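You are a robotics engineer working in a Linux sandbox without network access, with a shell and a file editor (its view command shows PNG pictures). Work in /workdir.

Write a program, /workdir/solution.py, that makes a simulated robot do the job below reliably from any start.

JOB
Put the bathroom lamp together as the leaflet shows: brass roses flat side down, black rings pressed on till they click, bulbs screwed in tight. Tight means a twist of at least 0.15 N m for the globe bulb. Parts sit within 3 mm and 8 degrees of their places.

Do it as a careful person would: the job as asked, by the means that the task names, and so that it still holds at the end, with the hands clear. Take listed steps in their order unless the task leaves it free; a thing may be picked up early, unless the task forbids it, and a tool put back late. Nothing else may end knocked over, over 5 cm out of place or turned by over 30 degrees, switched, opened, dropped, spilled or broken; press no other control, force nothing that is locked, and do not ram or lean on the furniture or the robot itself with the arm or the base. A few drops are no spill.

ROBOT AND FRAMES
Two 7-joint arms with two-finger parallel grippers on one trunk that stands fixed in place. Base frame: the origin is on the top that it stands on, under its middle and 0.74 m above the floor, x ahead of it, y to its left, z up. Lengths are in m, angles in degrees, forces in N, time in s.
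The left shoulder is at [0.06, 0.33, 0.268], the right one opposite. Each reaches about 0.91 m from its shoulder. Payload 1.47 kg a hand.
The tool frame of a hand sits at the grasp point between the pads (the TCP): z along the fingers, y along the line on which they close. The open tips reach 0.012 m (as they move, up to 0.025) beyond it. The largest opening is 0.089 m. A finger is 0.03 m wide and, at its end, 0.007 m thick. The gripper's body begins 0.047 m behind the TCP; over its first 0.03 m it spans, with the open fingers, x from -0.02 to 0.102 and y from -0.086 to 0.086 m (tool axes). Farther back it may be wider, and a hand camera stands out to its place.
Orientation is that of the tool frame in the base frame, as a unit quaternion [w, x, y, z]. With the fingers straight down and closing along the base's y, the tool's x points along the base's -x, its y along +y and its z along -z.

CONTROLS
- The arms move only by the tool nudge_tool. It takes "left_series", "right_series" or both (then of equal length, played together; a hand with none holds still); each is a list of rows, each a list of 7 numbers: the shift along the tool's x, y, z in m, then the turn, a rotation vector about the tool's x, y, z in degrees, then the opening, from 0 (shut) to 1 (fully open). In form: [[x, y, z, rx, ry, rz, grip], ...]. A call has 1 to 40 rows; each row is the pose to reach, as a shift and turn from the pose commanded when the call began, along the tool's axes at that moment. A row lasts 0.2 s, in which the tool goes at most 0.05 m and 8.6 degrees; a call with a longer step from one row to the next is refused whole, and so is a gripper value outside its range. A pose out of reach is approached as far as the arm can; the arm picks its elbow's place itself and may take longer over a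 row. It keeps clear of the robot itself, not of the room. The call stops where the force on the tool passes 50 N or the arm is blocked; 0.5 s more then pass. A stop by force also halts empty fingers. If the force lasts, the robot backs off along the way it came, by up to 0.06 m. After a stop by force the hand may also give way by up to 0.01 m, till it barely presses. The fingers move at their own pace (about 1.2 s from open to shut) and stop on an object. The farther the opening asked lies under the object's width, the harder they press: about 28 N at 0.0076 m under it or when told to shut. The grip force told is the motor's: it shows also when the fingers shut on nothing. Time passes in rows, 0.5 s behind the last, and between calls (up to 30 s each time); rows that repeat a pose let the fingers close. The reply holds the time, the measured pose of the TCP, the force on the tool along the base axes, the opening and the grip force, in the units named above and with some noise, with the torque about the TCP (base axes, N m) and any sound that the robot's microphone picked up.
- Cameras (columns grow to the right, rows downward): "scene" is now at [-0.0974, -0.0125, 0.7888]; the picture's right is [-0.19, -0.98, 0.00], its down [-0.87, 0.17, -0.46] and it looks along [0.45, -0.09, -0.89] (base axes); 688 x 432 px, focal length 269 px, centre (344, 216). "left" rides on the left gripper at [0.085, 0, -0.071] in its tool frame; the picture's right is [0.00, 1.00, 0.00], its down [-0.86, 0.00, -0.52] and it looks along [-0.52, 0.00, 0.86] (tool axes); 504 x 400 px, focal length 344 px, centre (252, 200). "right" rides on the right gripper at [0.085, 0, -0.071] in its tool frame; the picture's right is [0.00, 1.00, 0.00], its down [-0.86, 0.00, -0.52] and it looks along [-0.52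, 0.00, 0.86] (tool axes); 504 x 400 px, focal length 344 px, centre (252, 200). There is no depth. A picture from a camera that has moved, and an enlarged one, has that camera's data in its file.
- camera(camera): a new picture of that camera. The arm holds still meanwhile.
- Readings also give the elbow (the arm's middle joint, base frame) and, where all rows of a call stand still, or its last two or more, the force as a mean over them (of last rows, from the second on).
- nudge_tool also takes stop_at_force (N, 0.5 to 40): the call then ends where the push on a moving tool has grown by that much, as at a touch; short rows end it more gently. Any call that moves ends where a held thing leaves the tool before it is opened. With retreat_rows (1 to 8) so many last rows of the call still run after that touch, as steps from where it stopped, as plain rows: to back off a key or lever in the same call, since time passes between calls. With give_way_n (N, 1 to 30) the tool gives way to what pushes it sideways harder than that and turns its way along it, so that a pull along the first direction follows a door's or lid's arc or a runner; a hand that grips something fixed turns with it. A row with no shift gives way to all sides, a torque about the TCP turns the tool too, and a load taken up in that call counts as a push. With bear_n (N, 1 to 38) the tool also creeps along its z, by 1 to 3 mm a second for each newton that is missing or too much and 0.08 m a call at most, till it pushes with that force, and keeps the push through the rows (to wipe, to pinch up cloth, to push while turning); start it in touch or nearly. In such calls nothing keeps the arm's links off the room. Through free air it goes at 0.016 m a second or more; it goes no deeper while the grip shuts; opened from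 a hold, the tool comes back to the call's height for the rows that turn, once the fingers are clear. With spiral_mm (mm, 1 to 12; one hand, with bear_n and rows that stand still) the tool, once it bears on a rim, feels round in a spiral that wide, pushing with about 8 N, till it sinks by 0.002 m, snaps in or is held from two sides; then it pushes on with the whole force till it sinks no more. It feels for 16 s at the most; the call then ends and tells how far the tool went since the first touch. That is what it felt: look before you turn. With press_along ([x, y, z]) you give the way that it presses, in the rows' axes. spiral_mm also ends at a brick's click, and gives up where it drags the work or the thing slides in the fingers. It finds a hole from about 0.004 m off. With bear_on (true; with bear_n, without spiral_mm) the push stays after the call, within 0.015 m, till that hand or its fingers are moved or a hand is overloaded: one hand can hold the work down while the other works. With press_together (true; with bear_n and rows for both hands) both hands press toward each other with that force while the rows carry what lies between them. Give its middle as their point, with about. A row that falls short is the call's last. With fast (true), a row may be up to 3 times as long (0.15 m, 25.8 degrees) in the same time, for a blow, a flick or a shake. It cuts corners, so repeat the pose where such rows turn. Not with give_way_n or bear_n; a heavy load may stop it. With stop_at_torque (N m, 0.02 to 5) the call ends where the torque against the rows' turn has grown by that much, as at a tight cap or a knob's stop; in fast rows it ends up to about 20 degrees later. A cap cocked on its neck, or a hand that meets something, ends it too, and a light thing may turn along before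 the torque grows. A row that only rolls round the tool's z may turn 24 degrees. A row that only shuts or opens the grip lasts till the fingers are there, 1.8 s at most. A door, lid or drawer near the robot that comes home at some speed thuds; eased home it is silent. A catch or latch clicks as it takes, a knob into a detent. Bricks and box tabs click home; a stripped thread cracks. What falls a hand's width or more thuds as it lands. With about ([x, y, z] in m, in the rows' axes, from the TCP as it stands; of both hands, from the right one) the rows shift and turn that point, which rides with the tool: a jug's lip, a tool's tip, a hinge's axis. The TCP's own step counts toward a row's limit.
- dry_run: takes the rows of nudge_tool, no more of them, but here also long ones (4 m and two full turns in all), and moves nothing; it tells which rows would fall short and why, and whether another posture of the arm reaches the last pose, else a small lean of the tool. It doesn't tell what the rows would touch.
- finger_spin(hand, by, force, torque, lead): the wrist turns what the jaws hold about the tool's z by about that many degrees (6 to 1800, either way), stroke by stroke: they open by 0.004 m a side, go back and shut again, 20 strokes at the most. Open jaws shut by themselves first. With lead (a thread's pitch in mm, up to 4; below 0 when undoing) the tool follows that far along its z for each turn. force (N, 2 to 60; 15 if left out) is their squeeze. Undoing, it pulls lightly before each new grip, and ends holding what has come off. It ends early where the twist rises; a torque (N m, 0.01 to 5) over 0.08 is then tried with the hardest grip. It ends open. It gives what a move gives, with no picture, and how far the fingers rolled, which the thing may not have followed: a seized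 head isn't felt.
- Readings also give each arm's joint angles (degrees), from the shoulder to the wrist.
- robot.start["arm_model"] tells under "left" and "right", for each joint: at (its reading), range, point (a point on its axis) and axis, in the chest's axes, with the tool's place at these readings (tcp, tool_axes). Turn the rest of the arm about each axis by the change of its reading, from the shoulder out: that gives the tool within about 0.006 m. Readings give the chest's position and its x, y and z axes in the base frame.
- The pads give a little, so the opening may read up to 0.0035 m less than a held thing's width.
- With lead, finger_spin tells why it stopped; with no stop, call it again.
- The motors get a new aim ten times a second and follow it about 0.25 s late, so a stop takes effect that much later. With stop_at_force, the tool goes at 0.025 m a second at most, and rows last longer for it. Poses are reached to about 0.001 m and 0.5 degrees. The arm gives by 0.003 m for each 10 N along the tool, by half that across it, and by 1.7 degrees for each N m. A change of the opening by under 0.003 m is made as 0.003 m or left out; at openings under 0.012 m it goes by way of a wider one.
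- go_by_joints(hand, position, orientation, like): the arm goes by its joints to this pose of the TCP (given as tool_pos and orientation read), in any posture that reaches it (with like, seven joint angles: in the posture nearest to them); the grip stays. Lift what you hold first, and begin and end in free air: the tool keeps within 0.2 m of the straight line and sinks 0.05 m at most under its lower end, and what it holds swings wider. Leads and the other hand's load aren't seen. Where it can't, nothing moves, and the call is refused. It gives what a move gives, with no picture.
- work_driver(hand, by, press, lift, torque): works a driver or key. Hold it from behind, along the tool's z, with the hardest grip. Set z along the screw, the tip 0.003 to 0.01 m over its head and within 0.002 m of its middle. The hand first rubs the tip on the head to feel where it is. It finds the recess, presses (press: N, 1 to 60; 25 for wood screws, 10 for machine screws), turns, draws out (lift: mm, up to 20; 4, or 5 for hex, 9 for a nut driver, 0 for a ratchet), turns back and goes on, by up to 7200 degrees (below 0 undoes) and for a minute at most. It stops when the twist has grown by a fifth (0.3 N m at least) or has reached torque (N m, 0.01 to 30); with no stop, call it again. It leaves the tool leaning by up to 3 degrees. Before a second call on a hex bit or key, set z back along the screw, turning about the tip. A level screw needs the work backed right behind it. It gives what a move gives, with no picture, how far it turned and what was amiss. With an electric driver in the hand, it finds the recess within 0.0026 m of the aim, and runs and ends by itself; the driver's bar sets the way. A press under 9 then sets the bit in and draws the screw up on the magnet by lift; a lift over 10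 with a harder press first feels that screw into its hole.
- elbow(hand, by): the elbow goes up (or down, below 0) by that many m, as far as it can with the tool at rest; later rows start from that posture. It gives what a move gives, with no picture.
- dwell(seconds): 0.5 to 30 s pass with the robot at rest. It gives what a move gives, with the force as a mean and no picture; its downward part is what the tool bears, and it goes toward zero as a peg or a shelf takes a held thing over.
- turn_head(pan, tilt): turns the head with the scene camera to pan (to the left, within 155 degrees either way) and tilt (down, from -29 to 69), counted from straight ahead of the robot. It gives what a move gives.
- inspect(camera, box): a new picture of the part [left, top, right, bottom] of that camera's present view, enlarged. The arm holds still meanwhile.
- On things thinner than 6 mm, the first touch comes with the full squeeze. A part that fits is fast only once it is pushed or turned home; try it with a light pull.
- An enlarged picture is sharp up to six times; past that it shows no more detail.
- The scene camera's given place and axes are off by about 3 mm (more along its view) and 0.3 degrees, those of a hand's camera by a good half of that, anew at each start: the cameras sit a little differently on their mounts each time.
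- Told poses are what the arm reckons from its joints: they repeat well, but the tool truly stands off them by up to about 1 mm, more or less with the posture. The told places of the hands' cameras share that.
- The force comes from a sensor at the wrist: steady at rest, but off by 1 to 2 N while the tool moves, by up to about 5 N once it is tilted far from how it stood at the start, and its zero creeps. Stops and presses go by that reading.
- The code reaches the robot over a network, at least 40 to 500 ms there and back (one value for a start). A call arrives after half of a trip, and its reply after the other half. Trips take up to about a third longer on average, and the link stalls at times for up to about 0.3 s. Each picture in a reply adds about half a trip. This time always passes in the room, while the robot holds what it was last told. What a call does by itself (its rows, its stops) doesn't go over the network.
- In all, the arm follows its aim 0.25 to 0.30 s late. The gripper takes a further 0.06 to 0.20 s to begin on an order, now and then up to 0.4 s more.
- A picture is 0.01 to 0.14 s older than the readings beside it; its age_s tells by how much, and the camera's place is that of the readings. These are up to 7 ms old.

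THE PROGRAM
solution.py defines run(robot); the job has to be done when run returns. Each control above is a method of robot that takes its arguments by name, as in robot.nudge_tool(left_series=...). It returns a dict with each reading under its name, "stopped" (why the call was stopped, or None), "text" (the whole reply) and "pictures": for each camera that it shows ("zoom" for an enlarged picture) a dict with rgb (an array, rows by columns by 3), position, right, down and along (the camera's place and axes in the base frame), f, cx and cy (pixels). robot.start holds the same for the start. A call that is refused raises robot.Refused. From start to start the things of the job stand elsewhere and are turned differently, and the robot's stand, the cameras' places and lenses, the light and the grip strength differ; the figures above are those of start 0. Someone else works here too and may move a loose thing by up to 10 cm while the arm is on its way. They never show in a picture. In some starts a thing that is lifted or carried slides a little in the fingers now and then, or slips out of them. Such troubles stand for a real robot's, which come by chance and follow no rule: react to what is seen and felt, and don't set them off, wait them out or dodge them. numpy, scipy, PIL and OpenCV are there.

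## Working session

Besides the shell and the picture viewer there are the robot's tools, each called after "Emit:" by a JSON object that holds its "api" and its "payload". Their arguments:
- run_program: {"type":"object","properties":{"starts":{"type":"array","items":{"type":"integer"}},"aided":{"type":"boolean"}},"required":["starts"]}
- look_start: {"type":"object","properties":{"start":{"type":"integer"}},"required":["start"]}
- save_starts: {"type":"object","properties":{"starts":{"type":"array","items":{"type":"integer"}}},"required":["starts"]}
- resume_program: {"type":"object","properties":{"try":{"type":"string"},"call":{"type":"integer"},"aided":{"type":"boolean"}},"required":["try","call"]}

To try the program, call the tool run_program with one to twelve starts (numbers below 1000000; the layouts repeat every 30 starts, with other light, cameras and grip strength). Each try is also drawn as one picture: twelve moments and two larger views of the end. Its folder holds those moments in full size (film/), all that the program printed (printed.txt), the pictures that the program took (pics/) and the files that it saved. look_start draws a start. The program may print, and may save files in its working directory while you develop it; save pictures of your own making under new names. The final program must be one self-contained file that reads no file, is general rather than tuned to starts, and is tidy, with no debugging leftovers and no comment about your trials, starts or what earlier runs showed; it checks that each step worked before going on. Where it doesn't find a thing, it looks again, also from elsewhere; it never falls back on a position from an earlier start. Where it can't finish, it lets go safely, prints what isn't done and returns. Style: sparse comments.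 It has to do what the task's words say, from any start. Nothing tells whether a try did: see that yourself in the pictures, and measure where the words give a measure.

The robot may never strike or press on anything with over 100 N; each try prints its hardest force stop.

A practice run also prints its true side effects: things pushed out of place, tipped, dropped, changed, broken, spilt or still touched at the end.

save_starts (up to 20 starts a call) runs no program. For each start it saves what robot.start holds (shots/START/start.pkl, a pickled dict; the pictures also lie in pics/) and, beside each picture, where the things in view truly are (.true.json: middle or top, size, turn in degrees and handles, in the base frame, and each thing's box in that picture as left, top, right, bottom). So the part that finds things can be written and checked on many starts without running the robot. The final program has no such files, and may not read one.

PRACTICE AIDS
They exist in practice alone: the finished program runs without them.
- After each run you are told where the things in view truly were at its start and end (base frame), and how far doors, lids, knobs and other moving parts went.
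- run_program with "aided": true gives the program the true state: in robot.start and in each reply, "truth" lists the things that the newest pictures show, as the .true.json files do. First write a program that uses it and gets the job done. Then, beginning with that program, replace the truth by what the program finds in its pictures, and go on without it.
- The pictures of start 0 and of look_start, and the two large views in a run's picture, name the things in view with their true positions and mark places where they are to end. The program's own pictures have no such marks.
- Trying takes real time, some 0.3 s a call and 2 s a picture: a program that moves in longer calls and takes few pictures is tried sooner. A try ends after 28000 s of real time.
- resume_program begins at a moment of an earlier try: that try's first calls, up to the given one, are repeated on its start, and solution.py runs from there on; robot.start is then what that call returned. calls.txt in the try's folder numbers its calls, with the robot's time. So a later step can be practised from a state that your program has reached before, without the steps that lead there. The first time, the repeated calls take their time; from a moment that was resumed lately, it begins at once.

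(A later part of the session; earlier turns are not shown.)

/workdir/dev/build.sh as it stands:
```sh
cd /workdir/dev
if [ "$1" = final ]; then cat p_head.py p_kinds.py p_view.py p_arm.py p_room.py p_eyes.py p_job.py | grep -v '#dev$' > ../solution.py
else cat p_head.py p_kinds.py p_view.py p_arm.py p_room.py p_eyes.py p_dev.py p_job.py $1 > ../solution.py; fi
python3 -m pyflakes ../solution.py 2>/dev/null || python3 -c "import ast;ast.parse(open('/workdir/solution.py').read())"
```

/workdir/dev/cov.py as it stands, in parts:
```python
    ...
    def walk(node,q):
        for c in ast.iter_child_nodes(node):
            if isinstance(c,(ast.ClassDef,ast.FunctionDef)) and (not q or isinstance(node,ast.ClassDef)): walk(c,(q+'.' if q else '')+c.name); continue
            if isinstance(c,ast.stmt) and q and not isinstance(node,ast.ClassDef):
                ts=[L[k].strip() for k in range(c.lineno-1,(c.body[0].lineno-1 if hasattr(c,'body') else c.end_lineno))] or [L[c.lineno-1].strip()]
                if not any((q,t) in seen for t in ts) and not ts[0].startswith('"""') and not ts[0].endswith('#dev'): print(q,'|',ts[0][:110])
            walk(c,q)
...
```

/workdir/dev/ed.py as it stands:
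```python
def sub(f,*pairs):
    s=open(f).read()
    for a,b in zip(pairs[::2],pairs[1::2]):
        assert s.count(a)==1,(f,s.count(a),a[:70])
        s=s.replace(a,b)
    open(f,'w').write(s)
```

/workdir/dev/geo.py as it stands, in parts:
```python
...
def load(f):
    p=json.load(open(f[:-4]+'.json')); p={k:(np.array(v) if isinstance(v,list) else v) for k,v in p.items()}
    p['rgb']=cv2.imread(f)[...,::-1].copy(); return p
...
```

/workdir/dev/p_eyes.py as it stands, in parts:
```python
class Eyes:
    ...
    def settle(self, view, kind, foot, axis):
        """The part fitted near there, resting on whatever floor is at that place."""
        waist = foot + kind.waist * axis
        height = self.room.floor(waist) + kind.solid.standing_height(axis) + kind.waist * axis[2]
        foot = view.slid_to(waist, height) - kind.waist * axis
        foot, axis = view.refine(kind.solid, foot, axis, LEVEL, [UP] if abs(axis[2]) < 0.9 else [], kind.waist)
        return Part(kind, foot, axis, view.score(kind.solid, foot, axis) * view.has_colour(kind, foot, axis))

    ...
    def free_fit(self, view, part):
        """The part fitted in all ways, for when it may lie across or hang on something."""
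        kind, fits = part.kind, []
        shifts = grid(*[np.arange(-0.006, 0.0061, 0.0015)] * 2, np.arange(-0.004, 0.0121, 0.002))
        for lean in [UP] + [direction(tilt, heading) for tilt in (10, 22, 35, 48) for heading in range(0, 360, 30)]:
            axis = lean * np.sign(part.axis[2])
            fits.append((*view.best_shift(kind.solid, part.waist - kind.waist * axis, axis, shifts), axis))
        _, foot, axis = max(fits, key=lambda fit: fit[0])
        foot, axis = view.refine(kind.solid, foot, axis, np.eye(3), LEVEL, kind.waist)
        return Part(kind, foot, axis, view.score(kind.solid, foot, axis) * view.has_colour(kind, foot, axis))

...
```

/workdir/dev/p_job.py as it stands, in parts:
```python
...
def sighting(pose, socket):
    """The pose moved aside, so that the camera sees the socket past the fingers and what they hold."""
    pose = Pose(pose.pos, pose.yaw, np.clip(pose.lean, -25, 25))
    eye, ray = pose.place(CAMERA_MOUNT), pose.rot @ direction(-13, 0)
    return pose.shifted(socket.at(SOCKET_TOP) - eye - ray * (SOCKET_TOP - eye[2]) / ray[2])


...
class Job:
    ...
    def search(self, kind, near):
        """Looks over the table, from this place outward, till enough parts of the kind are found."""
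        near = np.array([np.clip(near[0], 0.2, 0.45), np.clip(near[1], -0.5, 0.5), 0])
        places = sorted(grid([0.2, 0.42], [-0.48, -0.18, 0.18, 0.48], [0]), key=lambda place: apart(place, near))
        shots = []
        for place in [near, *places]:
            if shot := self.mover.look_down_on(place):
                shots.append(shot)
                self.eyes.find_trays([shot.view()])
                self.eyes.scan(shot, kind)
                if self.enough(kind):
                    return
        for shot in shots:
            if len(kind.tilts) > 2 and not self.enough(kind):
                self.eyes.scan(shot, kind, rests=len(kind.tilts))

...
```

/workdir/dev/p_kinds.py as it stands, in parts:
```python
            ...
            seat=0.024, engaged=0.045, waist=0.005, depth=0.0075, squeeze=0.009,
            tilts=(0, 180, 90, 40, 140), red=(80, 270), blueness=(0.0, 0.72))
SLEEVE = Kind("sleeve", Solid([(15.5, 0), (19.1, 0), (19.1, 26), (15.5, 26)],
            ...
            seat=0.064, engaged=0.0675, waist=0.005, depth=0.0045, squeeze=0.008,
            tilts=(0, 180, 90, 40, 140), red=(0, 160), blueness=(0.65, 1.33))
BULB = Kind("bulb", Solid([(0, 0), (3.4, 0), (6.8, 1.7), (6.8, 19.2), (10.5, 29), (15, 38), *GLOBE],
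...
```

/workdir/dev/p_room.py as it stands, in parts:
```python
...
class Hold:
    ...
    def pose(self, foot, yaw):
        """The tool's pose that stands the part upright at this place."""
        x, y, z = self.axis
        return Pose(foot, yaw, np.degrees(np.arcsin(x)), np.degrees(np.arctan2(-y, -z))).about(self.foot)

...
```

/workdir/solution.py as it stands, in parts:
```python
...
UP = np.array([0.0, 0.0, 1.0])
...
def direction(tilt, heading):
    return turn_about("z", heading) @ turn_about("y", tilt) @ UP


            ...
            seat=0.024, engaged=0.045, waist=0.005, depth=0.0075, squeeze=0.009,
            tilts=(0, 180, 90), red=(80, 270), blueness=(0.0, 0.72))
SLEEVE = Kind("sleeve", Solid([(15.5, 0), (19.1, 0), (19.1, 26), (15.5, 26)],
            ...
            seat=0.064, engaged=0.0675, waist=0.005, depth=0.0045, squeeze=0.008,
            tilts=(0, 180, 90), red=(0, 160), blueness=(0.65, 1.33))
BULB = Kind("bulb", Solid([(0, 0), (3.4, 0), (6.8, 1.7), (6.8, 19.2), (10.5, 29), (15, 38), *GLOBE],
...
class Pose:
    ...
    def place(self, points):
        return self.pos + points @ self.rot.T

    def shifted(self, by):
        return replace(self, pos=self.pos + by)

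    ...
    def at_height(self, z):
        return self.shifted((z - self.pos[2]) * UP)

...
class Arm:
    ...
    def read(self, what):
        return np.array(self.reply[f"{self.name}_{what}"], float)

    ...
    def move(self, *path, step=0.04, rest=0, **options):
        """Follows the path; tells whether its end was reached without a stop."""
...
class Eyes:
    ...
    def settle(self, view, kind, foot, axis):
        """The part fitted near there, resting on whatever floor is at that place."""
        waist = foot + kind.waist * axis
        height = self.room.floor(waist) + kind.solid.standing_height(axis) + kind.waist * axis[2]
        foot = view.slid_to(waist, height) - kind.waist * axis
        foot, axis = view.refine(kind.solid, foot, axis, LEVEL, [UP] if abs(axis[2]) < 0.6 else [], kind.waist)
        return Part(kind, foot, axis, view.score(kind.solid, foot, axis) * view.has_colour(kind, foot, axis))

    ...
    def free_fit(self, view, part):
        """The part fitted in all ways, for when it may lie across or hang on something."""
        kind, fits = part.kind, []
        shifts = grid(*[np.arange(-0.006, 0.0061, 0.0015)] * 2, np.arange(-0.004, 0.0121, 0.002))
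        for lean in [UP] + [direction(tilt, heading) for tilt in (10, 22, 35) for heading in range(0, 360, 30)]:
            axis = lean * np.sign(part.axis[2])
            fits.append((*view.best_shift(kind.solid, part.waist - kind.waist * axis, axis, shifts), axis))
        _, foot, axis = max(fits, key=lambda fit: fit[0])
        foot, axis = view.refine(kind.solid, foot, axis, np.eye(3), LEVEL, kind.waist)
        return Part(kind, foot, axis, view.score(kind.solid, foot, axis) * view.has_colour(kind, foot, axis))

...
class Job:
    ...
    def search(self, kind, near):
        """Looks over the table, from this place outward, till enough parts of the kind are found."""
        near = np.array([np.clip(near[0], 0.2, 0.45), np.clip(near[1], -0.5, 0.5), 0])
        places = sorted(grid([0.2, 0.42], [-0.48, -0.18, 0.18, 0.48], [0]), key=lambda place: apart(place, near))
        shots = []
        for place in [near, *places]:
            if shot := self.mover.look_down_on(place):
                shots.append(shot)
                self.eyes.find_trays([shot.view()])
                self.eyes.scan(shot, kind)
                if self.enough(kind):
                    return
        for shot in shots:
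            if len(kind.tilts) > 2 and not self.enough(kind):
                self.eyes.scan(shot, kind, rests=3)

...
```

View /workdir/dev/o.png

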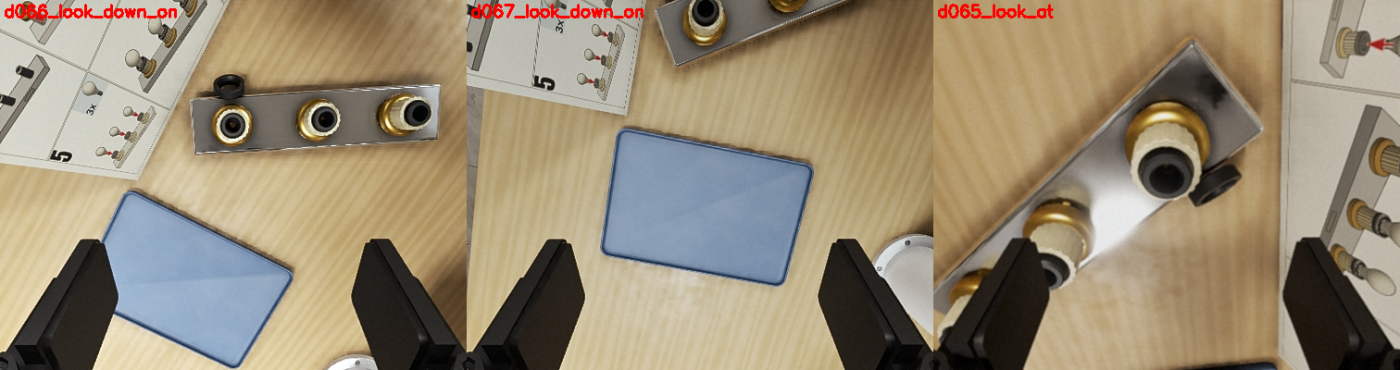

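```bash
cd /workdir/dev; cat > e14.py <<'EOF'
from ed import sub
sub('p_kinds.py',
"tilts=(0, 180, 90, 40, 140), red=(80, 270)","tilts=(0, 180, 90), red=(80, 270)",
"tilts=(0, 180, 90, 40, 140), red=(0, 160)","tilts=(0, 180, 90), red=(0, 160)")
sub('p_eyes.py',
"[UP] if abs(axis[2]) < 0.9 else []","[UP] if abs(axis[2]) < 0.6 else []",
"for tilt in (10, 22, 35, 48) for heading","for tilt in (10, 22, 35) for heading")
sub('p_job.py','rests=len(kind.tilts))','rests=3)')
EOF
python3 e14.py; sh build.sh final; cd ..; wc -l solution.py; awk 'length>120{print FILENAME": "FNR": "length}' solution.py; grep -nE "note\(|dev_|#|print\(|open\(|truth|JOB" solution.py | cut -c1-150; python3 - <<'EOF'
import ast,re
src=open('/workdir/solution.py').read(); t=ast.parse(src)
names=[n.id for n in ast.walk(t) if isinstance(n,ast.Name) and isinstance(n.ctx,ast.Load)]+[n.attr for n in ast.walk(t) if isinstance(n,ast.Attribute) and isinstance(n.ctx,ast.Load)]
for n in ast.walk(t):
    if isinstance(n,(ast.FunctionDef,ast.ClassDef)) and n.name not in names and not n.name.startswith('__'): print('unused def',n.name)
    if isinstance(n,ast.alias) and (n.asname or n.name) not in names: print('unused import',n.name)
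    if isinstance(n,ast.FunctionDef):
        st={x.id for x in ast.walk(n) if isinstance(x,ast.Name) and isinstance(x.ctx,ast.Store)}|{a.arg for a in n.args.args}
        ld={x.id for x in ast.walk(n) if isinstance(x,ast.Name) and isinstance(x.ctx,ast.Load)}
        if st-ld-{'_','self'}: print('unused var',n.name,st-ld-{'_','self'})
for n in t.body:
    if isinstance(n,ast.Assign):
        for x in ast.walk(n.targets[0]):
            if isinstance(x,ast.Name) and x.id not in names: print('unused const',x.id)
for n in ast.walk(t):
    if isinstance(n,ast.Attribute) and isinstance(n.ctx,ast.Store) and n.attr not in names: print('unused attr',n.attr)
print([m.start() for m in re.finditer(r'\n{4,}',src)], re.findall(r' +\n',src))
EOF
```

```text
1473 solution.py
solution.py: 183: 121
solution.py: 264: 122
solution.py: 644: 121
solution.py: 1069: 126
solution.py: 1421: 123
solution.py: 1448: 123
159:    seat: float         # height of its foot on the lamp
160:    engaged: float      # height of its foot below which it is safely on the socket
161:    waist: float        # where it is gripped, above its foot
162:    depth: float        # how far the fingertips should reach past the waist
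164:    tilts: tuple        # in which it can come to rest, the likeliest first
165:    red: tuple          # range of its red level
166:    blueness: tuple     # range of its blue over its red
870:            # With its foot hidden behind the globe, a bulb shows nothing of how it is turned.
1473:        print("Not done:", fault)
[15888] []
```

```bash
cd /workdir; for n in 183 264 644 1069 1421 1448; do sed -n "${n}p" solution.py; done; python3 -c "
s=open('solution.py').read(); print(repr(s[15800:15960]))"; grep -n "spin" runs/037_start70/calls.txt | head -3 | cut -c1-400; head -c 600 runs/037_start70/calls.txt; cat runs/037_start70/printed.txt
```

```text
        return [direction(tilt, heading) for tilt in self.tilts[:count] for heading in (headings if tilt % 180 else [0])]
        fits = (kind.red[0] <= red) & (red <= kind.red[1]) & (kind.blueness[0] < blueness) & (blueness < kind.blueness[1])
        rims = [(r * np.cos(a), r * np.sin(a), z) for r, z in self.kind.solid.section for a in np.arange(12) * np.pi / 6]
            poses = [sighting(over, socket), over, *(replace(over, yaw=yaw + arm.side * turn) for turn in (45, 90, 135, 180))]
        arm.move(stance.poses[-1].shifted(-0.01 * UP) if stance else arm.pose.at_height(0.02), step=0.005, stop_at_force=5)
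                fault = f"the {kind.name} on the socket at {np.round(socket.place[:2], 2)}, and what goes on it: {trouble}"
't.x)\n            foot, axis = turn @ foot + shift, turn @ axis\n        return foot, axis\n\n\n\ndef tip_reach(width):\n    """How far the fingertips reach past the T'
387:387 595.0 s finger_spin
388:388 654.4 s finger_spin
422:422 761.5 s finger_spin
1 1.0 s nudge_tool
2 2.2 s nudge_tool
3 4.2 s go_by_joints
4 4.3 s camera
5 6.6 s go_by_joints
6 6.7 s camera
7 9.3 s nudge_tool
8 12.6 s nudge_tool
9 12.7 s camera
10 18.9 s nudge_tool
11 18.9 s camera
12 22.8 s dry_run
13 22.9 s dry_run
14 22.9 s dry_run
15 23.0 s dry_run
16 23.1 s dry_run
17 23.2 s dry_run
18 23.3 s dry_run
19 23.4 s dry_run
20 23.5 s dry_run
21 23.6 s dry_run
22 23.7 s dry_run
23 23.8 s dry_run
24 23.9 s dry_run
25 24.0 s dry_run
26 24.1 s dry_run
27 24.2 s dry_run
28 24.3 s dry_run
29 24.4 s dry_run
30 24.5 s dry_run
31 27.1 s nudge_tool
32 28.1 s nudge_tool
33 28.2 s cam
```

```bash
cd /workdir; cat runs/03[2-7]_*/out.txt | grep "^  spin" | sed -E 's/[-0-9.]+/N/g' | sort | uniq -c | sort -rn | cut -c1-260; grep -h "^  spin" runs/037_start70/out.txt | cut -c1-260 | head -8
cd dev; cat > e15.py <<'EOF'
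from ed import sub
sub('p_kinds.py','''        return [direction(tilt, heading) for tilt in self.tilts[:count] for heading in (headings if tilt % 180 else [0])]''',
'''        return [direction(tilt, heading) for tilt in self.tilts[:count]
                for heading in (headings if tilt % 180 else [0])]''')
sub('p_view.py','''        fits = (kind.red[0] <= red) & (red <= kind.red[1]) & (kind.blueness[0] < blueness) & (blueness < kind.blueness[1])
''','''        fits = (kind.red[0] <= red) & (red <= kind.red[1])
        fits &= (kind.blueness[0] < blueness) & (blueness < kind.blueness[1])
''')
sub('p_room.py','''        rims = [(r * np.cos(a), r * np.sin(a), z) for r, z in self.kind.solid.section for a in np.arange(12) * np.pi / 6]
''','''        angles = np.arange(12) * np.pi / 6
        rims = [(r * np.cos(a), r * np.sin(a), z) for r, z in self.kind.solid.section for a in angles]
''')
sub('p_job.py','''            poses = [sighting(over, socket), over, *(replace(over, yaw=yaw + arm.side * turn) for turn in (45, 90, 135, 180))]
''','''            poses = [sighting(over, socket), *(replace(over, yaw=yaw + arm.side * turn) for turn in range(0, 181, 45))]
''',
'''        arm.move(stance.poses[-1].shifted(-0.01 * UP) if stance else arm.pose.at_height(0.02), step=0.005, stop_at_force=5)
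''','''        lowest = stance.poses[-1].shifted(-0.01 * UP) if stance else arm.pose.at_height(0.02)
        arm.move(lowest, step=0.005, stop_at_force=5)
''',
'''                fault = f"the {kind.name} on the socket at {np.round(socket.place[:2], 2)}, and what goes on it: {trouble}"
        self.faults.append(fault)
''','''                cause = str(trouble)
        self.faults.append(f"the {kind.name} and all after it on the socket at {socket.place[:2].round(2)}: {cause}")
''')
s=open('p_view.py').read(); open('p_view.py','w').write(s.rstrip('\n')+'\n')
EOF
python3 e15.py; sh build.sh final; awk 'length>120{print FILENAME": "FNR": "length}' ../solution.py; python3 -c "
import re;s=open('/workdir/solution.py').read(); print([m.start() for m in re.finditer(r'\n{4,}',s)], re.findall(r'[^\n]\n{1,2}(?:def|class|@dataclass)\b.*',re.sub(r'@.*\n(?=def|class)','',s)))"
```

```text
     57   spin the twist at the wrist rose to the torque asked for N [N, N, N] []
     54   spin  N [N, N, N] []
  spin  720.0 [0.4337, 0.084, 0.1195] []
  spin the twist at the wrist rose to the torque asked for 325.0 [0.4334, 0.0854, 0.1166] []
  spin  720.0 [0.3419, 0.0219, 0.1194] []
  spin the twist at the wrist rose to the torque asked for 345.0 [0.3414, 0.0225, 0.1164] []
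  spin the twist at the wrist rose to the torque asked for 674.0 [0.2506, -0.04, 0.1215] []
[] []
```

Emit:
{"api": "run_program", "payload": {"starts": [100,101,102,103,104,105]}}

```text
start 100: the program ran to its end; ended at 721 s after 342 calls; force stops 0; side effects: none; picture: runs/038_start100/film.png
truly, at the start (base frame, m): lamp bar middle [0.343, 0.023, 0.035], turned -146.0 degrees; lamp rose middle [0.315, 0.279, 0.012], turned -91.0 degrees; fluted sleeve middle [0.317, 0.364, 0.018], turned -91.0 degrees; lamp rose middle [0.403, 0.277, 0.012], turned -91.0 degrees; fluted sleeve middle [0.405, 0.362, 0.018], turned -91.0 degrees; lamp rose middle [0.491, 0.275, 0.012], turned -91.0 degrees; fluted sleeve middle [0.493, 0.36, 0.018], turned -91.0 degrees; locking ring middle [0.315, -0.299, 0.01], turned -92.0 degrees; globe bulb middle [0.312, -0.384, 0.045], turned -92.0 degrees; locking ring middle [0.403, -0.302, 0.01], turned -92.0 degrees; globe bulb middle [0.4, -0.387, 0.045], turned -92.0 degrees; locking ring middle [0.491, -0.306, 0.01], turned -92.0 degrees; globe bulb middle [0.488, -0.39, 0.045], turned -92.0 degrees; blue sleeve tray middle [0.404, 0.317, 0.006], turned -91.0 degrees; bathroom lamp leaflet middle [0.619, -0.014, 0.133], turned -90.0 degrees; blue bulb tray middle [0.401, -0.347, 0.011], turned -92.0 degrees
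truly, at the end (base frame, m): lamp bar middle [0.343, 0.022, 0.035], turned -146.0 degrees; lamp rose middle [0.343, 0.022, 0.031], turned -128.0 degrees; fluted sleeve middle [0.251, -0.039, 0.05], turned -112.0 degrees; lamp rose middle [0.252, -0.04, 0.031], turned -130.0 degrees; fluted sleeve middle [0.343, 0.022, 0.05], turned -105.0 degrees; lamp rose middle [0.434, 0.084, 0.031], turned -64.0 degrees; fluted sleeve middle [0.435, 0.083, 0.05], turned -89.0 degrees; locking ring middle [0.252, -0.039, 0.069], turned -89.0 degrees; globe bulb middle [0.252, -0.039, 0.091], turned -33.0 degrees; locking ring middle [0.343, 0.022, 0.069], turned -85.0 degrees; globe bulb middle [0.343, 0.022, 0.091], turned -32.0 degrees; locking ring middle [0.434, 0.083, 0.069], turned -87.0 degrees; globe bulb middle [0.434, 0.083, 0.091], turned -47.0 degrees; blue bulb tray middle [0.401, -0.347, 0.011], turned -92.0 degrees; blue sleeve tray middle [0.404, 0.317, 0.006], turned -91.0 degrees

start 101: the program ran to its end; ended at 797 s after 294 calls; force stops 0; side effects: none; picture: runs/038_start101/film.png
truly, at the start (base frame, m): lamp bar middle [0.377, -0.093, 0.035], turned -106.0 degrees; lamp rose middle [0.32, 0.222, 0.012], turned -83.0 degrees; fluted sleeve middle [0.309, 0.307, 0.018], turned -83.0 degrees; lamp rose middle [0.407, 0.233, 0.012], turned -83.0 degrees; fluted sleeve middle [0.396, 0.318, 0.018], turned -83.0 degrees; lamp rose middle [0.494, 0.244, 0.012], turned -83.0 degrees; fluted sleeve middle [0.483, 0.329, 0.018], turned -83.0 degrees; locking ring middle [0.284, -0.349, 0.01], turned -88.0 degrees; globe bulb middle [0.286, -0.434, 0.045], turned -88.0 degrees; locking ring middle [0.372, -0.346, 0.01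], turned -88.0 degrees; globe bulb middle [0.374, -0.431, 0.045], turned -88.0 degrees; locking ring middle [0.46, -0.344, 0.01], turned -88.0 degrees; globe bulb middle [0.462, -0.429, 0.045], turned -88.0 degrees; blue bulb tray middle [0.373, -0.391, 0.011], turned -88.0 degrees; bathroom lamp leaflet middle [0.617, -0.07, 0.133], turned -90.0 degrees; blue sleeve tray middle [0.402, 0.273, 0.006], turned -83.0 degrees
truly, at the end (base frame, m): lamp bar middle [0.377, -0.092, 0.035], turned -106.0 degrees; lamp rose middle [0.408, 0.013, 0.031], turned -43.0 degrees; fluted sleeve middle [0.408, 0.013, 0.05], turned -81.0 degrees; lamp rose middle [0.377, -0.092, 0.031], turned -61.0 degrees; fluted sleeve middle [0.377, -0.093, 0.05], turned -84.0 degrees; lamp rose middle [0.347, -0.197, 0.031], turned -153.0 degrees; fluted sleeve middle [0.347, -0.198, 0.05], turned -105.0 degrees; locking ring middle [0.346, -0.198, 0.069], turned -98.0 degrees; globe bulb middle [0.346, -0.198, 0.091], turned -49.0 degrees; locking ring middle [0.377, -0.092, 0.069], turned -89.0 degrees; globe bulb middle [0.377, -0.092, 0.091], turned -33.0 degrees; globe bulb middle [0.408, 0.013, 0.091], turned -49.0 degrees; blue bulb tray middle [0.373, -0.391, 0.011], turned -88.0 degrees; blue sleeve tray middle [0.402, 0.273, 0.006], turned -83.0 degrees

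start 102: the program ran to its end; ended at 735 s after 306 calls; force stops 0; side effects: none; picture: runs/038_start102/film.png
truly, at the start (base frame, m): lamp bar middle [0.349, 0.116, 0.035], turned 144.0 degrees; lamp rose middle [0.285, 0.395, 0.012], turned -99.0 degrees; fluted sleeve middle [0.298, 0.479, 0.018], turned -99.0 degrees; lamp rose middle [0.372, 0.382, 0.012], turned -99.0 degrees; fluted sleeve middle [0.385, 0.466, 0.018], turned -99.0 degrees; lamp rose middle [0.459, 0.369, 0.012], turned -99.0 degrees; fluted sleeve middle [0.472, 0.453, 0.018], turned -99.0 degrees; locking ring middle [0.282, -0.185, 0.01], turned -90.0 degrees; globe bulb middle [0.282, -0.27, 0.045], turned -90.0 degrees; locking ring middle [0.37, -0.185, 0.01], turned -90.0 degrees; globe bulb middle [0.37, -0.27, 0.045], turned -90.0 degrees; locking ring middle [0.458, -0.185, 0.01], turned -90.0 degrees; globe bulb middle [0.458, -0.27, 0.045], turned -90.0 degrees; bathroom lamp leaflet middle [0.617, 0.08, 0.133], turned -90.0 degrees; blue bulb tray middle [0.37, -0.23, 0.011], turned -90.0 degrees; blue sleeve tray middle [0.378, 0.422, 0.006], turned -99.0 degrees
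truly, at the end (base frame, m): lamp bar middle [0.349, 0.115, 0.035], turned 144.0 degrees; lamp rose middle [0.261, 0.18, 0.031], turned -111.0 degrees; fluted sleeve middle [0.261, 0.18, 0.05], turned -118.0 degrees; lamp rose middle [0.349, 0.115, 0.031], turned -115.0 degrees; fluted sleeve middle [0.35, 0.115, 0.05], turned -98.0 degrees; lamp rose middle [0.438, 0.05, 0.031], turned -171.0 degrees; fluted sleeve middle [0.438, 0.05, 0.05], turned -112.0 degrees; locking ring middle [0.349, 0.115, 0.069], turned -87.0 degrees; globe bulb middle [0.349, 0.115, 0.091], turned -46.0 degrees; locking ring middle [0.438, 0.05, 0.069], turned -90.0 degrees; globe bulb middle [0.438, 0.05, 0.091], turned -47.0 degrees; locking ring middle [0.261, 0.18, 0.069], turned -40.0 degrees; globe bulb middle [0.261, 0.18, 0.091], turned -20.0 degrees; blue sleeve tray middle [0.378, 0.422, 0.006], turned -99.0 degrees; blue bulb tray middle [0.37, -0.23, 0.011], turned -90.0 degrees

start 103: the program ran to its end; ended at 780 s after 322 calls; force stops 0; side effects: none; picture: runs/038_start103/film.png
truly, at the start (base frame, m): lamp bar middle [0.29, -0.01, 0.035], turned -74.0 degrees; lamp rose middle [0.197, 0.271, 0.012], turned -91.0 degrees; fluted sleeve middle [0.199, 0.356, 0.018], turned -91.0 degrees; lamp rose middle [0.285, 0.268, 0.012], turned -91.0 degrees; fluted sleeve middle [0.287, 0.353, 0.018], turned -91.0 degrees; lamp rose middle [0.373, 0.266, 0.012], turned -91.0 degrees; fluted sleeve middle [0.375, 0.351, 0.018], turned -91.0 degrees; locking ring middle [0.185, -0.299, 0.01], turned -94.0 degrees; globe bulb middle [0.178, -0.383, 0.045], turned -94.0 degrees; locking ring middle [0.272, -0.305, 0.01], turned -94.0 degrees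; globe bulb middle [0.266, -0.39, 0.045], turned -94.0 degrees; locking ring middle [0.36, -0.312, 0.01], turned -94.0 degrees; globe bulb middle [0.354, -0.396, 0.045], turned -94.0 degrees; bathroom lamp leaflet middle [0.517, -0.02, 0.133], turned -90.0 degrees; blue sleeve tray middle [0.286, 0.308, 0.006], turned -91.0 degrees; blue bulb tray middle [0.269, -0.35, 0.011], turned -94.0 degrees
truly, at the end (base frame, m): lamp bar middle [0.29, -0.01, 0.035], turned -74.0 degrees; lamp rose middle [0.259, 0.095, 0.031], turned -139.0 degrees; fluted sleeve middle [0.26, 0.095, 0.05], turned -92.0 degrees; lamp rose middle [0.29, -0.01, 0.031], turned -132.0 degrees; fluted sleeve middle [0.29, -0.011, 0.05], turned -94.0 degrees; lamp rose middle [0.321, -0.116, 0.031], turned 153.0 degrees; fluted sleeve middle [0.321, -0.116, 0.05], turned -85.0 degrees; locking ring middle [0.321, -0.116, 0.069], turned -69.0 degrees; globe bulb middle [0.321, -0.116, 0.091], turned 2.0 degrees; locking ring middle [0.29, -0.01, 0.069], turned -85.0 degrees; globe bulb middle [0.29, -0.01, 0.091], turned -14.0 degrees; locking ring middle [0.26, 0.095, 0.069], turned -52.0 degrees; globe bulb middle [0.26, 0.095, 0.091], turned -27.0 degrees; blue bulb tray middle [0.269, -0.35, 0.011], turned -94.0 degrees; blue sleeve tray middle [0.286, 0.308, 0.006], turned -91.0 degrees

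start 104: the program ran to its end; ended at 671 s after 299 calls; force stops 0; side effects: none; picture: runs/038_start104/film.png
truly, at the start (base frame, m): lamp bar middle [0.325, -0.015, 0.035], turned -79.0 degrees; lamp rose middle [0.25, 0.275, 0.012], turned -92.0 degrees; fluted sleeve middle [0.252, 0.36, 0.018], turned -92.0 degrees; lamp rose middle [0.338, 0.273, 0.012], turned -92.0 degrees; fluted sleeve middle [0.34, 0.358, 0.018], turned -92.0 degrees; lamp rose middle [0.426, 0.27, 0.012], turned -92.0 degrees; fluted sleeve middle [0.428, 0.355, 0.018], turned -92.0 degrees; locking ring middle [0.232, -0.285, 0.01], turned -90.0 degrees; globe bulb middle [0.232, -0.37, 0.045], turned -90.0 degrees; locking ring middle [0.32, -0.285, 0.01], turned -90.0 degrees; globe bulb middle [0.32, -0.37, 0.045], turned -90.0 degrees; locking ring middle [0.408, -0.285, 0.01], turned -90.0 degrees; globe bulb middle [0.408, -0.37, 0.045], turned -90.0 degrees; blue sleeve tray middle [0.339, 0.313, 0.006], turned -92.0 degrees; bathroom lamp leaflet middle [0.567, -0.02, 0.133], turned -90.0 degrees; blue bulb tray middle [0.32, -0.33, 0.011], turned -90.0 degrees
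truly, at the end (base frame, m): lamp bar middle [0.325, -0.015, 0.035], turned -79.0 degrees; lamp rose middle [0.304, 0.093, 0.031], turned -79.0 degrees; fluted sleeve middle [0.304, 0.093, 0.05], turned -95.0 degrees; lamp rose middle [0.325, -0.014, 0.031], turned -132.0 degrees; fluted sleeve middle [0.325, -0.015, 0.05], turned -90.0 degrees; lamp rose middle [0.346, -0.122, 0.031], turned 169.0 degrees; fluted sleeve middle [0.346, -0.122, 0.05], turned -153.0 degrees; locking ring middle [0.346, -0.123, 0.069], turned -79.0 degrees; globe bulb middle [0.346, -0.123, 0.091], turned 10.0 degrees; locking ring middle [0.325, -0.015, 0.069], turned -100.0 degrees; globe bulb middle [0.325, -0.015, 0.091], turned -21.0 degrees; locking ring middle [0.304, 0.093, 0.069], turned -50.0 degrees; globe bulb middle [0.304, 0.093, 0.091], turned -31.0 degrees; blue bulb tray middle [0.32, -0.33, 0.011], turned -90.0 degrees; blue sleeve tray middle [0.339, 0.313, 0.006], turned -92.0 degrees

start 105: the program ran to its end; ended at 768 s after 313 calls; force stops 0; side effects: none; picture: runs/038_start105/film.png
truly, at the start (base frame, m): lamp bar middle [0.256, 0.034, 0.035], turned -87.0 degrees; lamp rose middle [0.205, 0.312, 0.012], turned -84.0 degrees; fluted sleeve middle [0.195, 0.396, 0.018], turned -84.0 degrees; lamp rose middle [0.292, 0.321, 0.012], turned -84.0 degrees; fluted sleeve middle [0.283, 0.406, 0.018], turned -84.0 degrees; lamp rose middle [0.38, 0.331, 0.012], turned -84.0 degrees; fluted sleeve middle [0.37, 0.416, 0.018], turned -84.0 degrees; locking ring middle [0.187, -0.257, 0.01], turned -89.0 degrees; globe bulb middle [0.187, -0.342, 0.045], turned -89.0 degrees; locking ring middle [0.275, -0.256, 0.01],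 turned -89.0 degrees; globe bulb middle [0.275, -0.341, 0.045], turned -89.0 degrees; locking ring middle [0.363, -0.255, 0.01], turned -89.0 degrees; globe bulb middle [0.363, -0.34, 0.045], turned -89.0 degrees; bathroom lamp leaflet middle [0.517, 0.03, 0.133], turned -90.0 degrees; blue sleeve tray middle [0.288, 0.361, 0.006], turned -84.0 degrees; blue bulb tray middle [0.275, -0.301, 0.011], turned -89.0 degrees
truly, at the end (base frame, m): lamp bar middle [0.256, 0.035, 0.035], turned -87.0 degrees; lamp rose middle [0.251, 0.144, 0.031], turned -82.0 degrees; fluted sleeve middle [0.251, 0.144, 0.05], turned -83.0 degrees; lamp rose middle [0.256, 0.034, 0.031], turned -138.0 degrees; fluted sleeve middle [0.256, 0.034, 0.05], turned -79.0 degrees; lamp rose middle [0.261, -0.075, 0.031], turned 136.0 degrees; fluted sleeve middle [0.262, -0.076, 0.05], turned -146.0 degrees; locking ring middle [0.262, -0.075, 0.069], turned -117.0 degrees; globe bulb middle [0.262, -0.075, 0.091], turned -22.0 degrees; locking ring middle [0.256, 0.035, 0.069], turned -87.0 degrees; globe bulb middle [0.256, 0.035, 0.091], turned -25.0 degrees; locking ring middle [0.251, 0.145, 0.069], turned -44.0 degrees; globe bulb middle [0.251, 0.145, 0.091], turned -17.0 degrees; blue sleeve tray middle [0.288, 0.361, 0.006], turned -84.0 degrees; blue bulb tray middle [0.275, -0.301, 0.011], turned -89.0 degrees
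```

View /workdir/runs/038_start101/film.png

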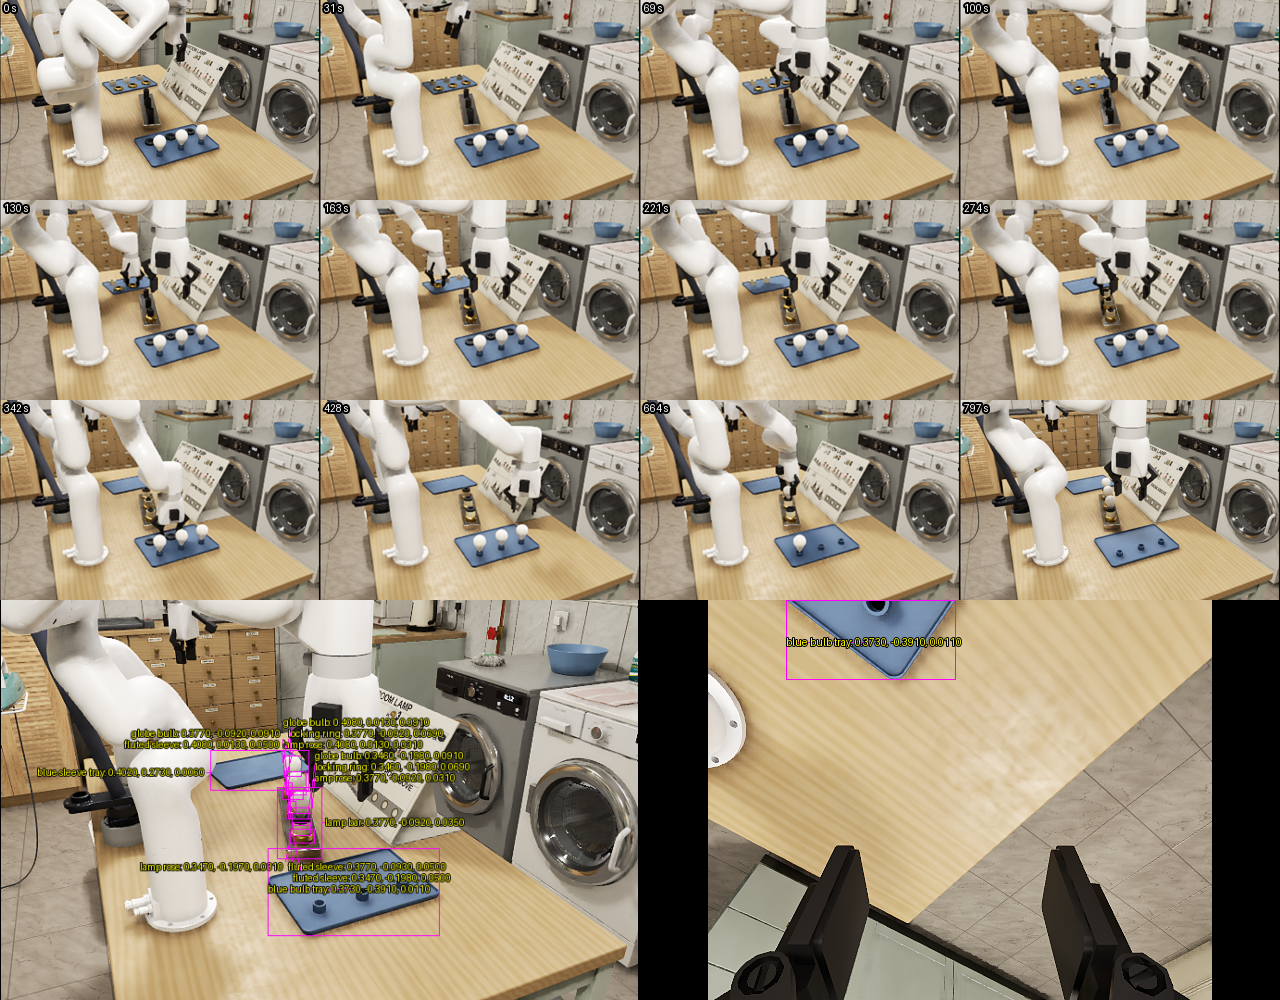

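```bash
cd /workdir/runs; for d in 038_*; do echo $d "printed: [$(cat $d/printed.txt)]" spins $(grep -c finger_spin $d/calls.txt) pictures $(grep -c camera $d/calls.txt); done; ls 038_start101/film 038_start101/pics | tr '\n' ' ' | cut -c1-1500
```

```text
038_start100 printed: [] spins 6 pictures 58
038_start101 printed: [] spins 6 pictures 49
038_start102 printed: [] spins 6 pictures 50
038_start103 printed: [] spins 6 pictures 53
038_start104 printed: [] spins 6 pictures 49
038_start105 printed: [] spins 6 pictures 51
038_start101/film: 00_0s.png 01_31s.png 02_69s.png 03_100s.png 04_130s.png 05_163s.png 06_221s.png 07_274s.png 08_342s.png 09_428s.png 10_664s.png 11_797s.png  038_start101/pics: 000_left.json 000_left.png 000_right.json 000_right.png 000_scene.json 000_scene.png 004_left.json 004_left.png 007_right.json 007_right.png 011_right.json 011_right.png 032_right.json 032_right.png 034_right.json 034_right.png 038_right.json 038_right.png 047_left.json 047_left.png 049_left.json 049_left.png 053_left.json 053_left.png 059_left.json 059_left.png 069_left.json 069_left.png 076_left.json 076_left.png 081_left.json 081_left.png 090_left.json 090_left.png 097_left.json 097_left.png 102_left.json 102_left.png 111_left.json 111_left.png 117_left.json 117_left.png 122_left.json 122_left.png 131_left.json 131_left.png 137_left.json 137_left.png 141_left.json 141_left.png 151_left.json 151_left.png 156_left.json 156_left.png 161_left.json 161_left.png 170_left.json 170_left.png 176_left.json 176_left.png 184_right.json 184_right.png 192_right.json 192_right.png 198_right.json 198_right.png 209_right.json 209_right.png 213_right.json 213_right.png 222_right.json 222_right.png 227_right.json 227_right.png 239_right.json 239_right.png 244_right.json 244_right.png 252_right.json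 252_right.png 258_right.json 258_right.png 268_right.json 268_right.png 273_right.json 273_right.png 281_right.json 281_right.png 289_right.json 289_right.png 292_right.json 292_right.png 301_right.json 301_right.png 310_
```

```bash
cd /workdir/dev; cat > ev.py <<'EOF'
import sys,glob,json,os
for d in sorted(glob.glob('/workdir/runs/'+sys.argv[1])):
    out=[]
    for f in sorted(glob.glob(d+'/pics/*.json')):
        n=os.path.basename(f)[:-5]
        if n.startswith('000'): continue
        j=json.load(open(f)); p=j.get('position') or j
        out.append((n,p[2]))
    print(os.path.basename(d),len(out),'high looks after the survey:',[n for n,z in out[9:] if z>0.3])
EOF
python3 ev.py '038_*'; cat > pics.py <<'EOF'
import sys,glob,cv2,numpy as np,os
cols=int(sys.argv[1]); ims=[]
for a in sys.argv[2:]:
    d,ns=a.split(':'); F=[f for f in sorted(glob.glob(f'/workdir/runs/{d}/pics/*.png')) if not os.path.basename(f).startswith('000')]
    for n in ns.split(','):
        if n[0]=='i': lo,hi=map(int,n[1:].split('~')); sel=F[lo:hi or None]
        else: sel=[f for f in F if os.path.basename(f).startswith(n)]
        for f in sel:
            im=cv2.resize(cv2.imread(f),(1400//cols,int(1400//cols*400/504)),interpolation=cv2.INTER_AREA)
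            cv2.putText(im,d[-3:]+' '+os.path.basename(f)[:-4],(3,13),0,.45,(0,0,255),1); ims.append(im)
while len(ims)%cols: ims.append(ims[0]*0)
cv2.imwrite('o.png',np.vstack([np.hstack(ims[i:i+cols]) for i in range(0,len(ims),cols)]))
EOF
python3 pics.py 6 038_start101:i-18~0 038_start100:i9~27
```

```text
038_start100 58 high looks after the survey: ['090_left']
038_start101 49 high looks after the survey: []
038_start102 50 high looks after the survey: []
038_start103 53 high looks after the survey: ['073_left']
038_start104 49 high looks after the survey: []
038_start105 51 high looks after the survey: ['113_left']
```

View /workdir/dev/o.png

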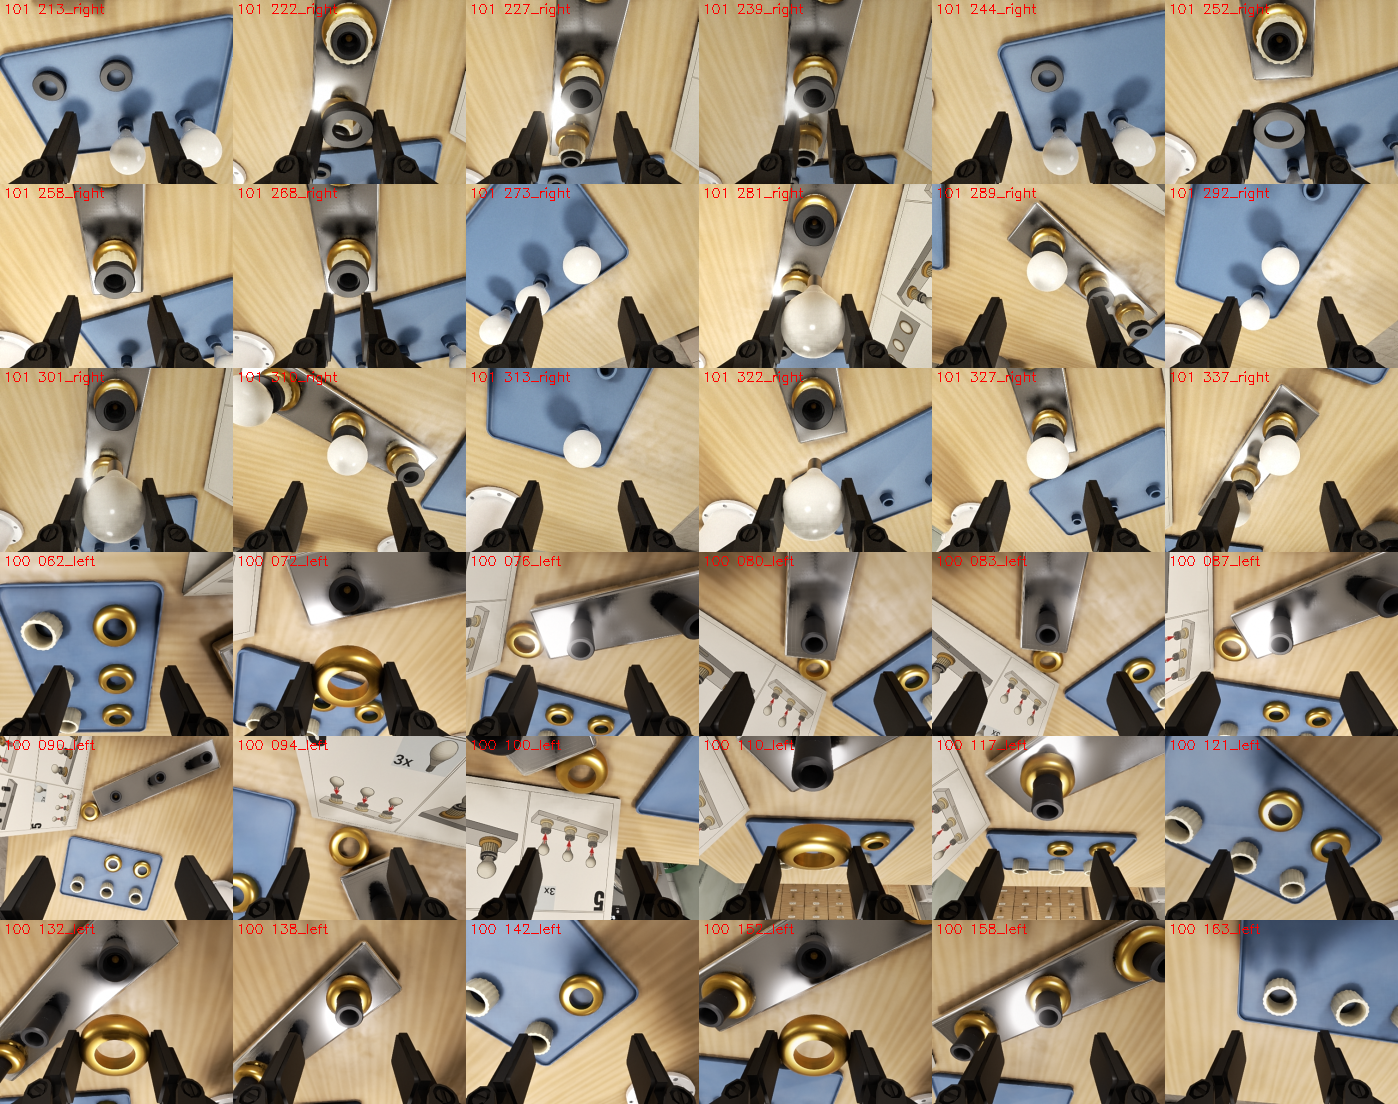

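```bash
cd /workdir/dev; python3 pics.py 6 038_start103:i9~15 038_start105:i12~24 038_start102:i9~15
```

```text
(no output)
```

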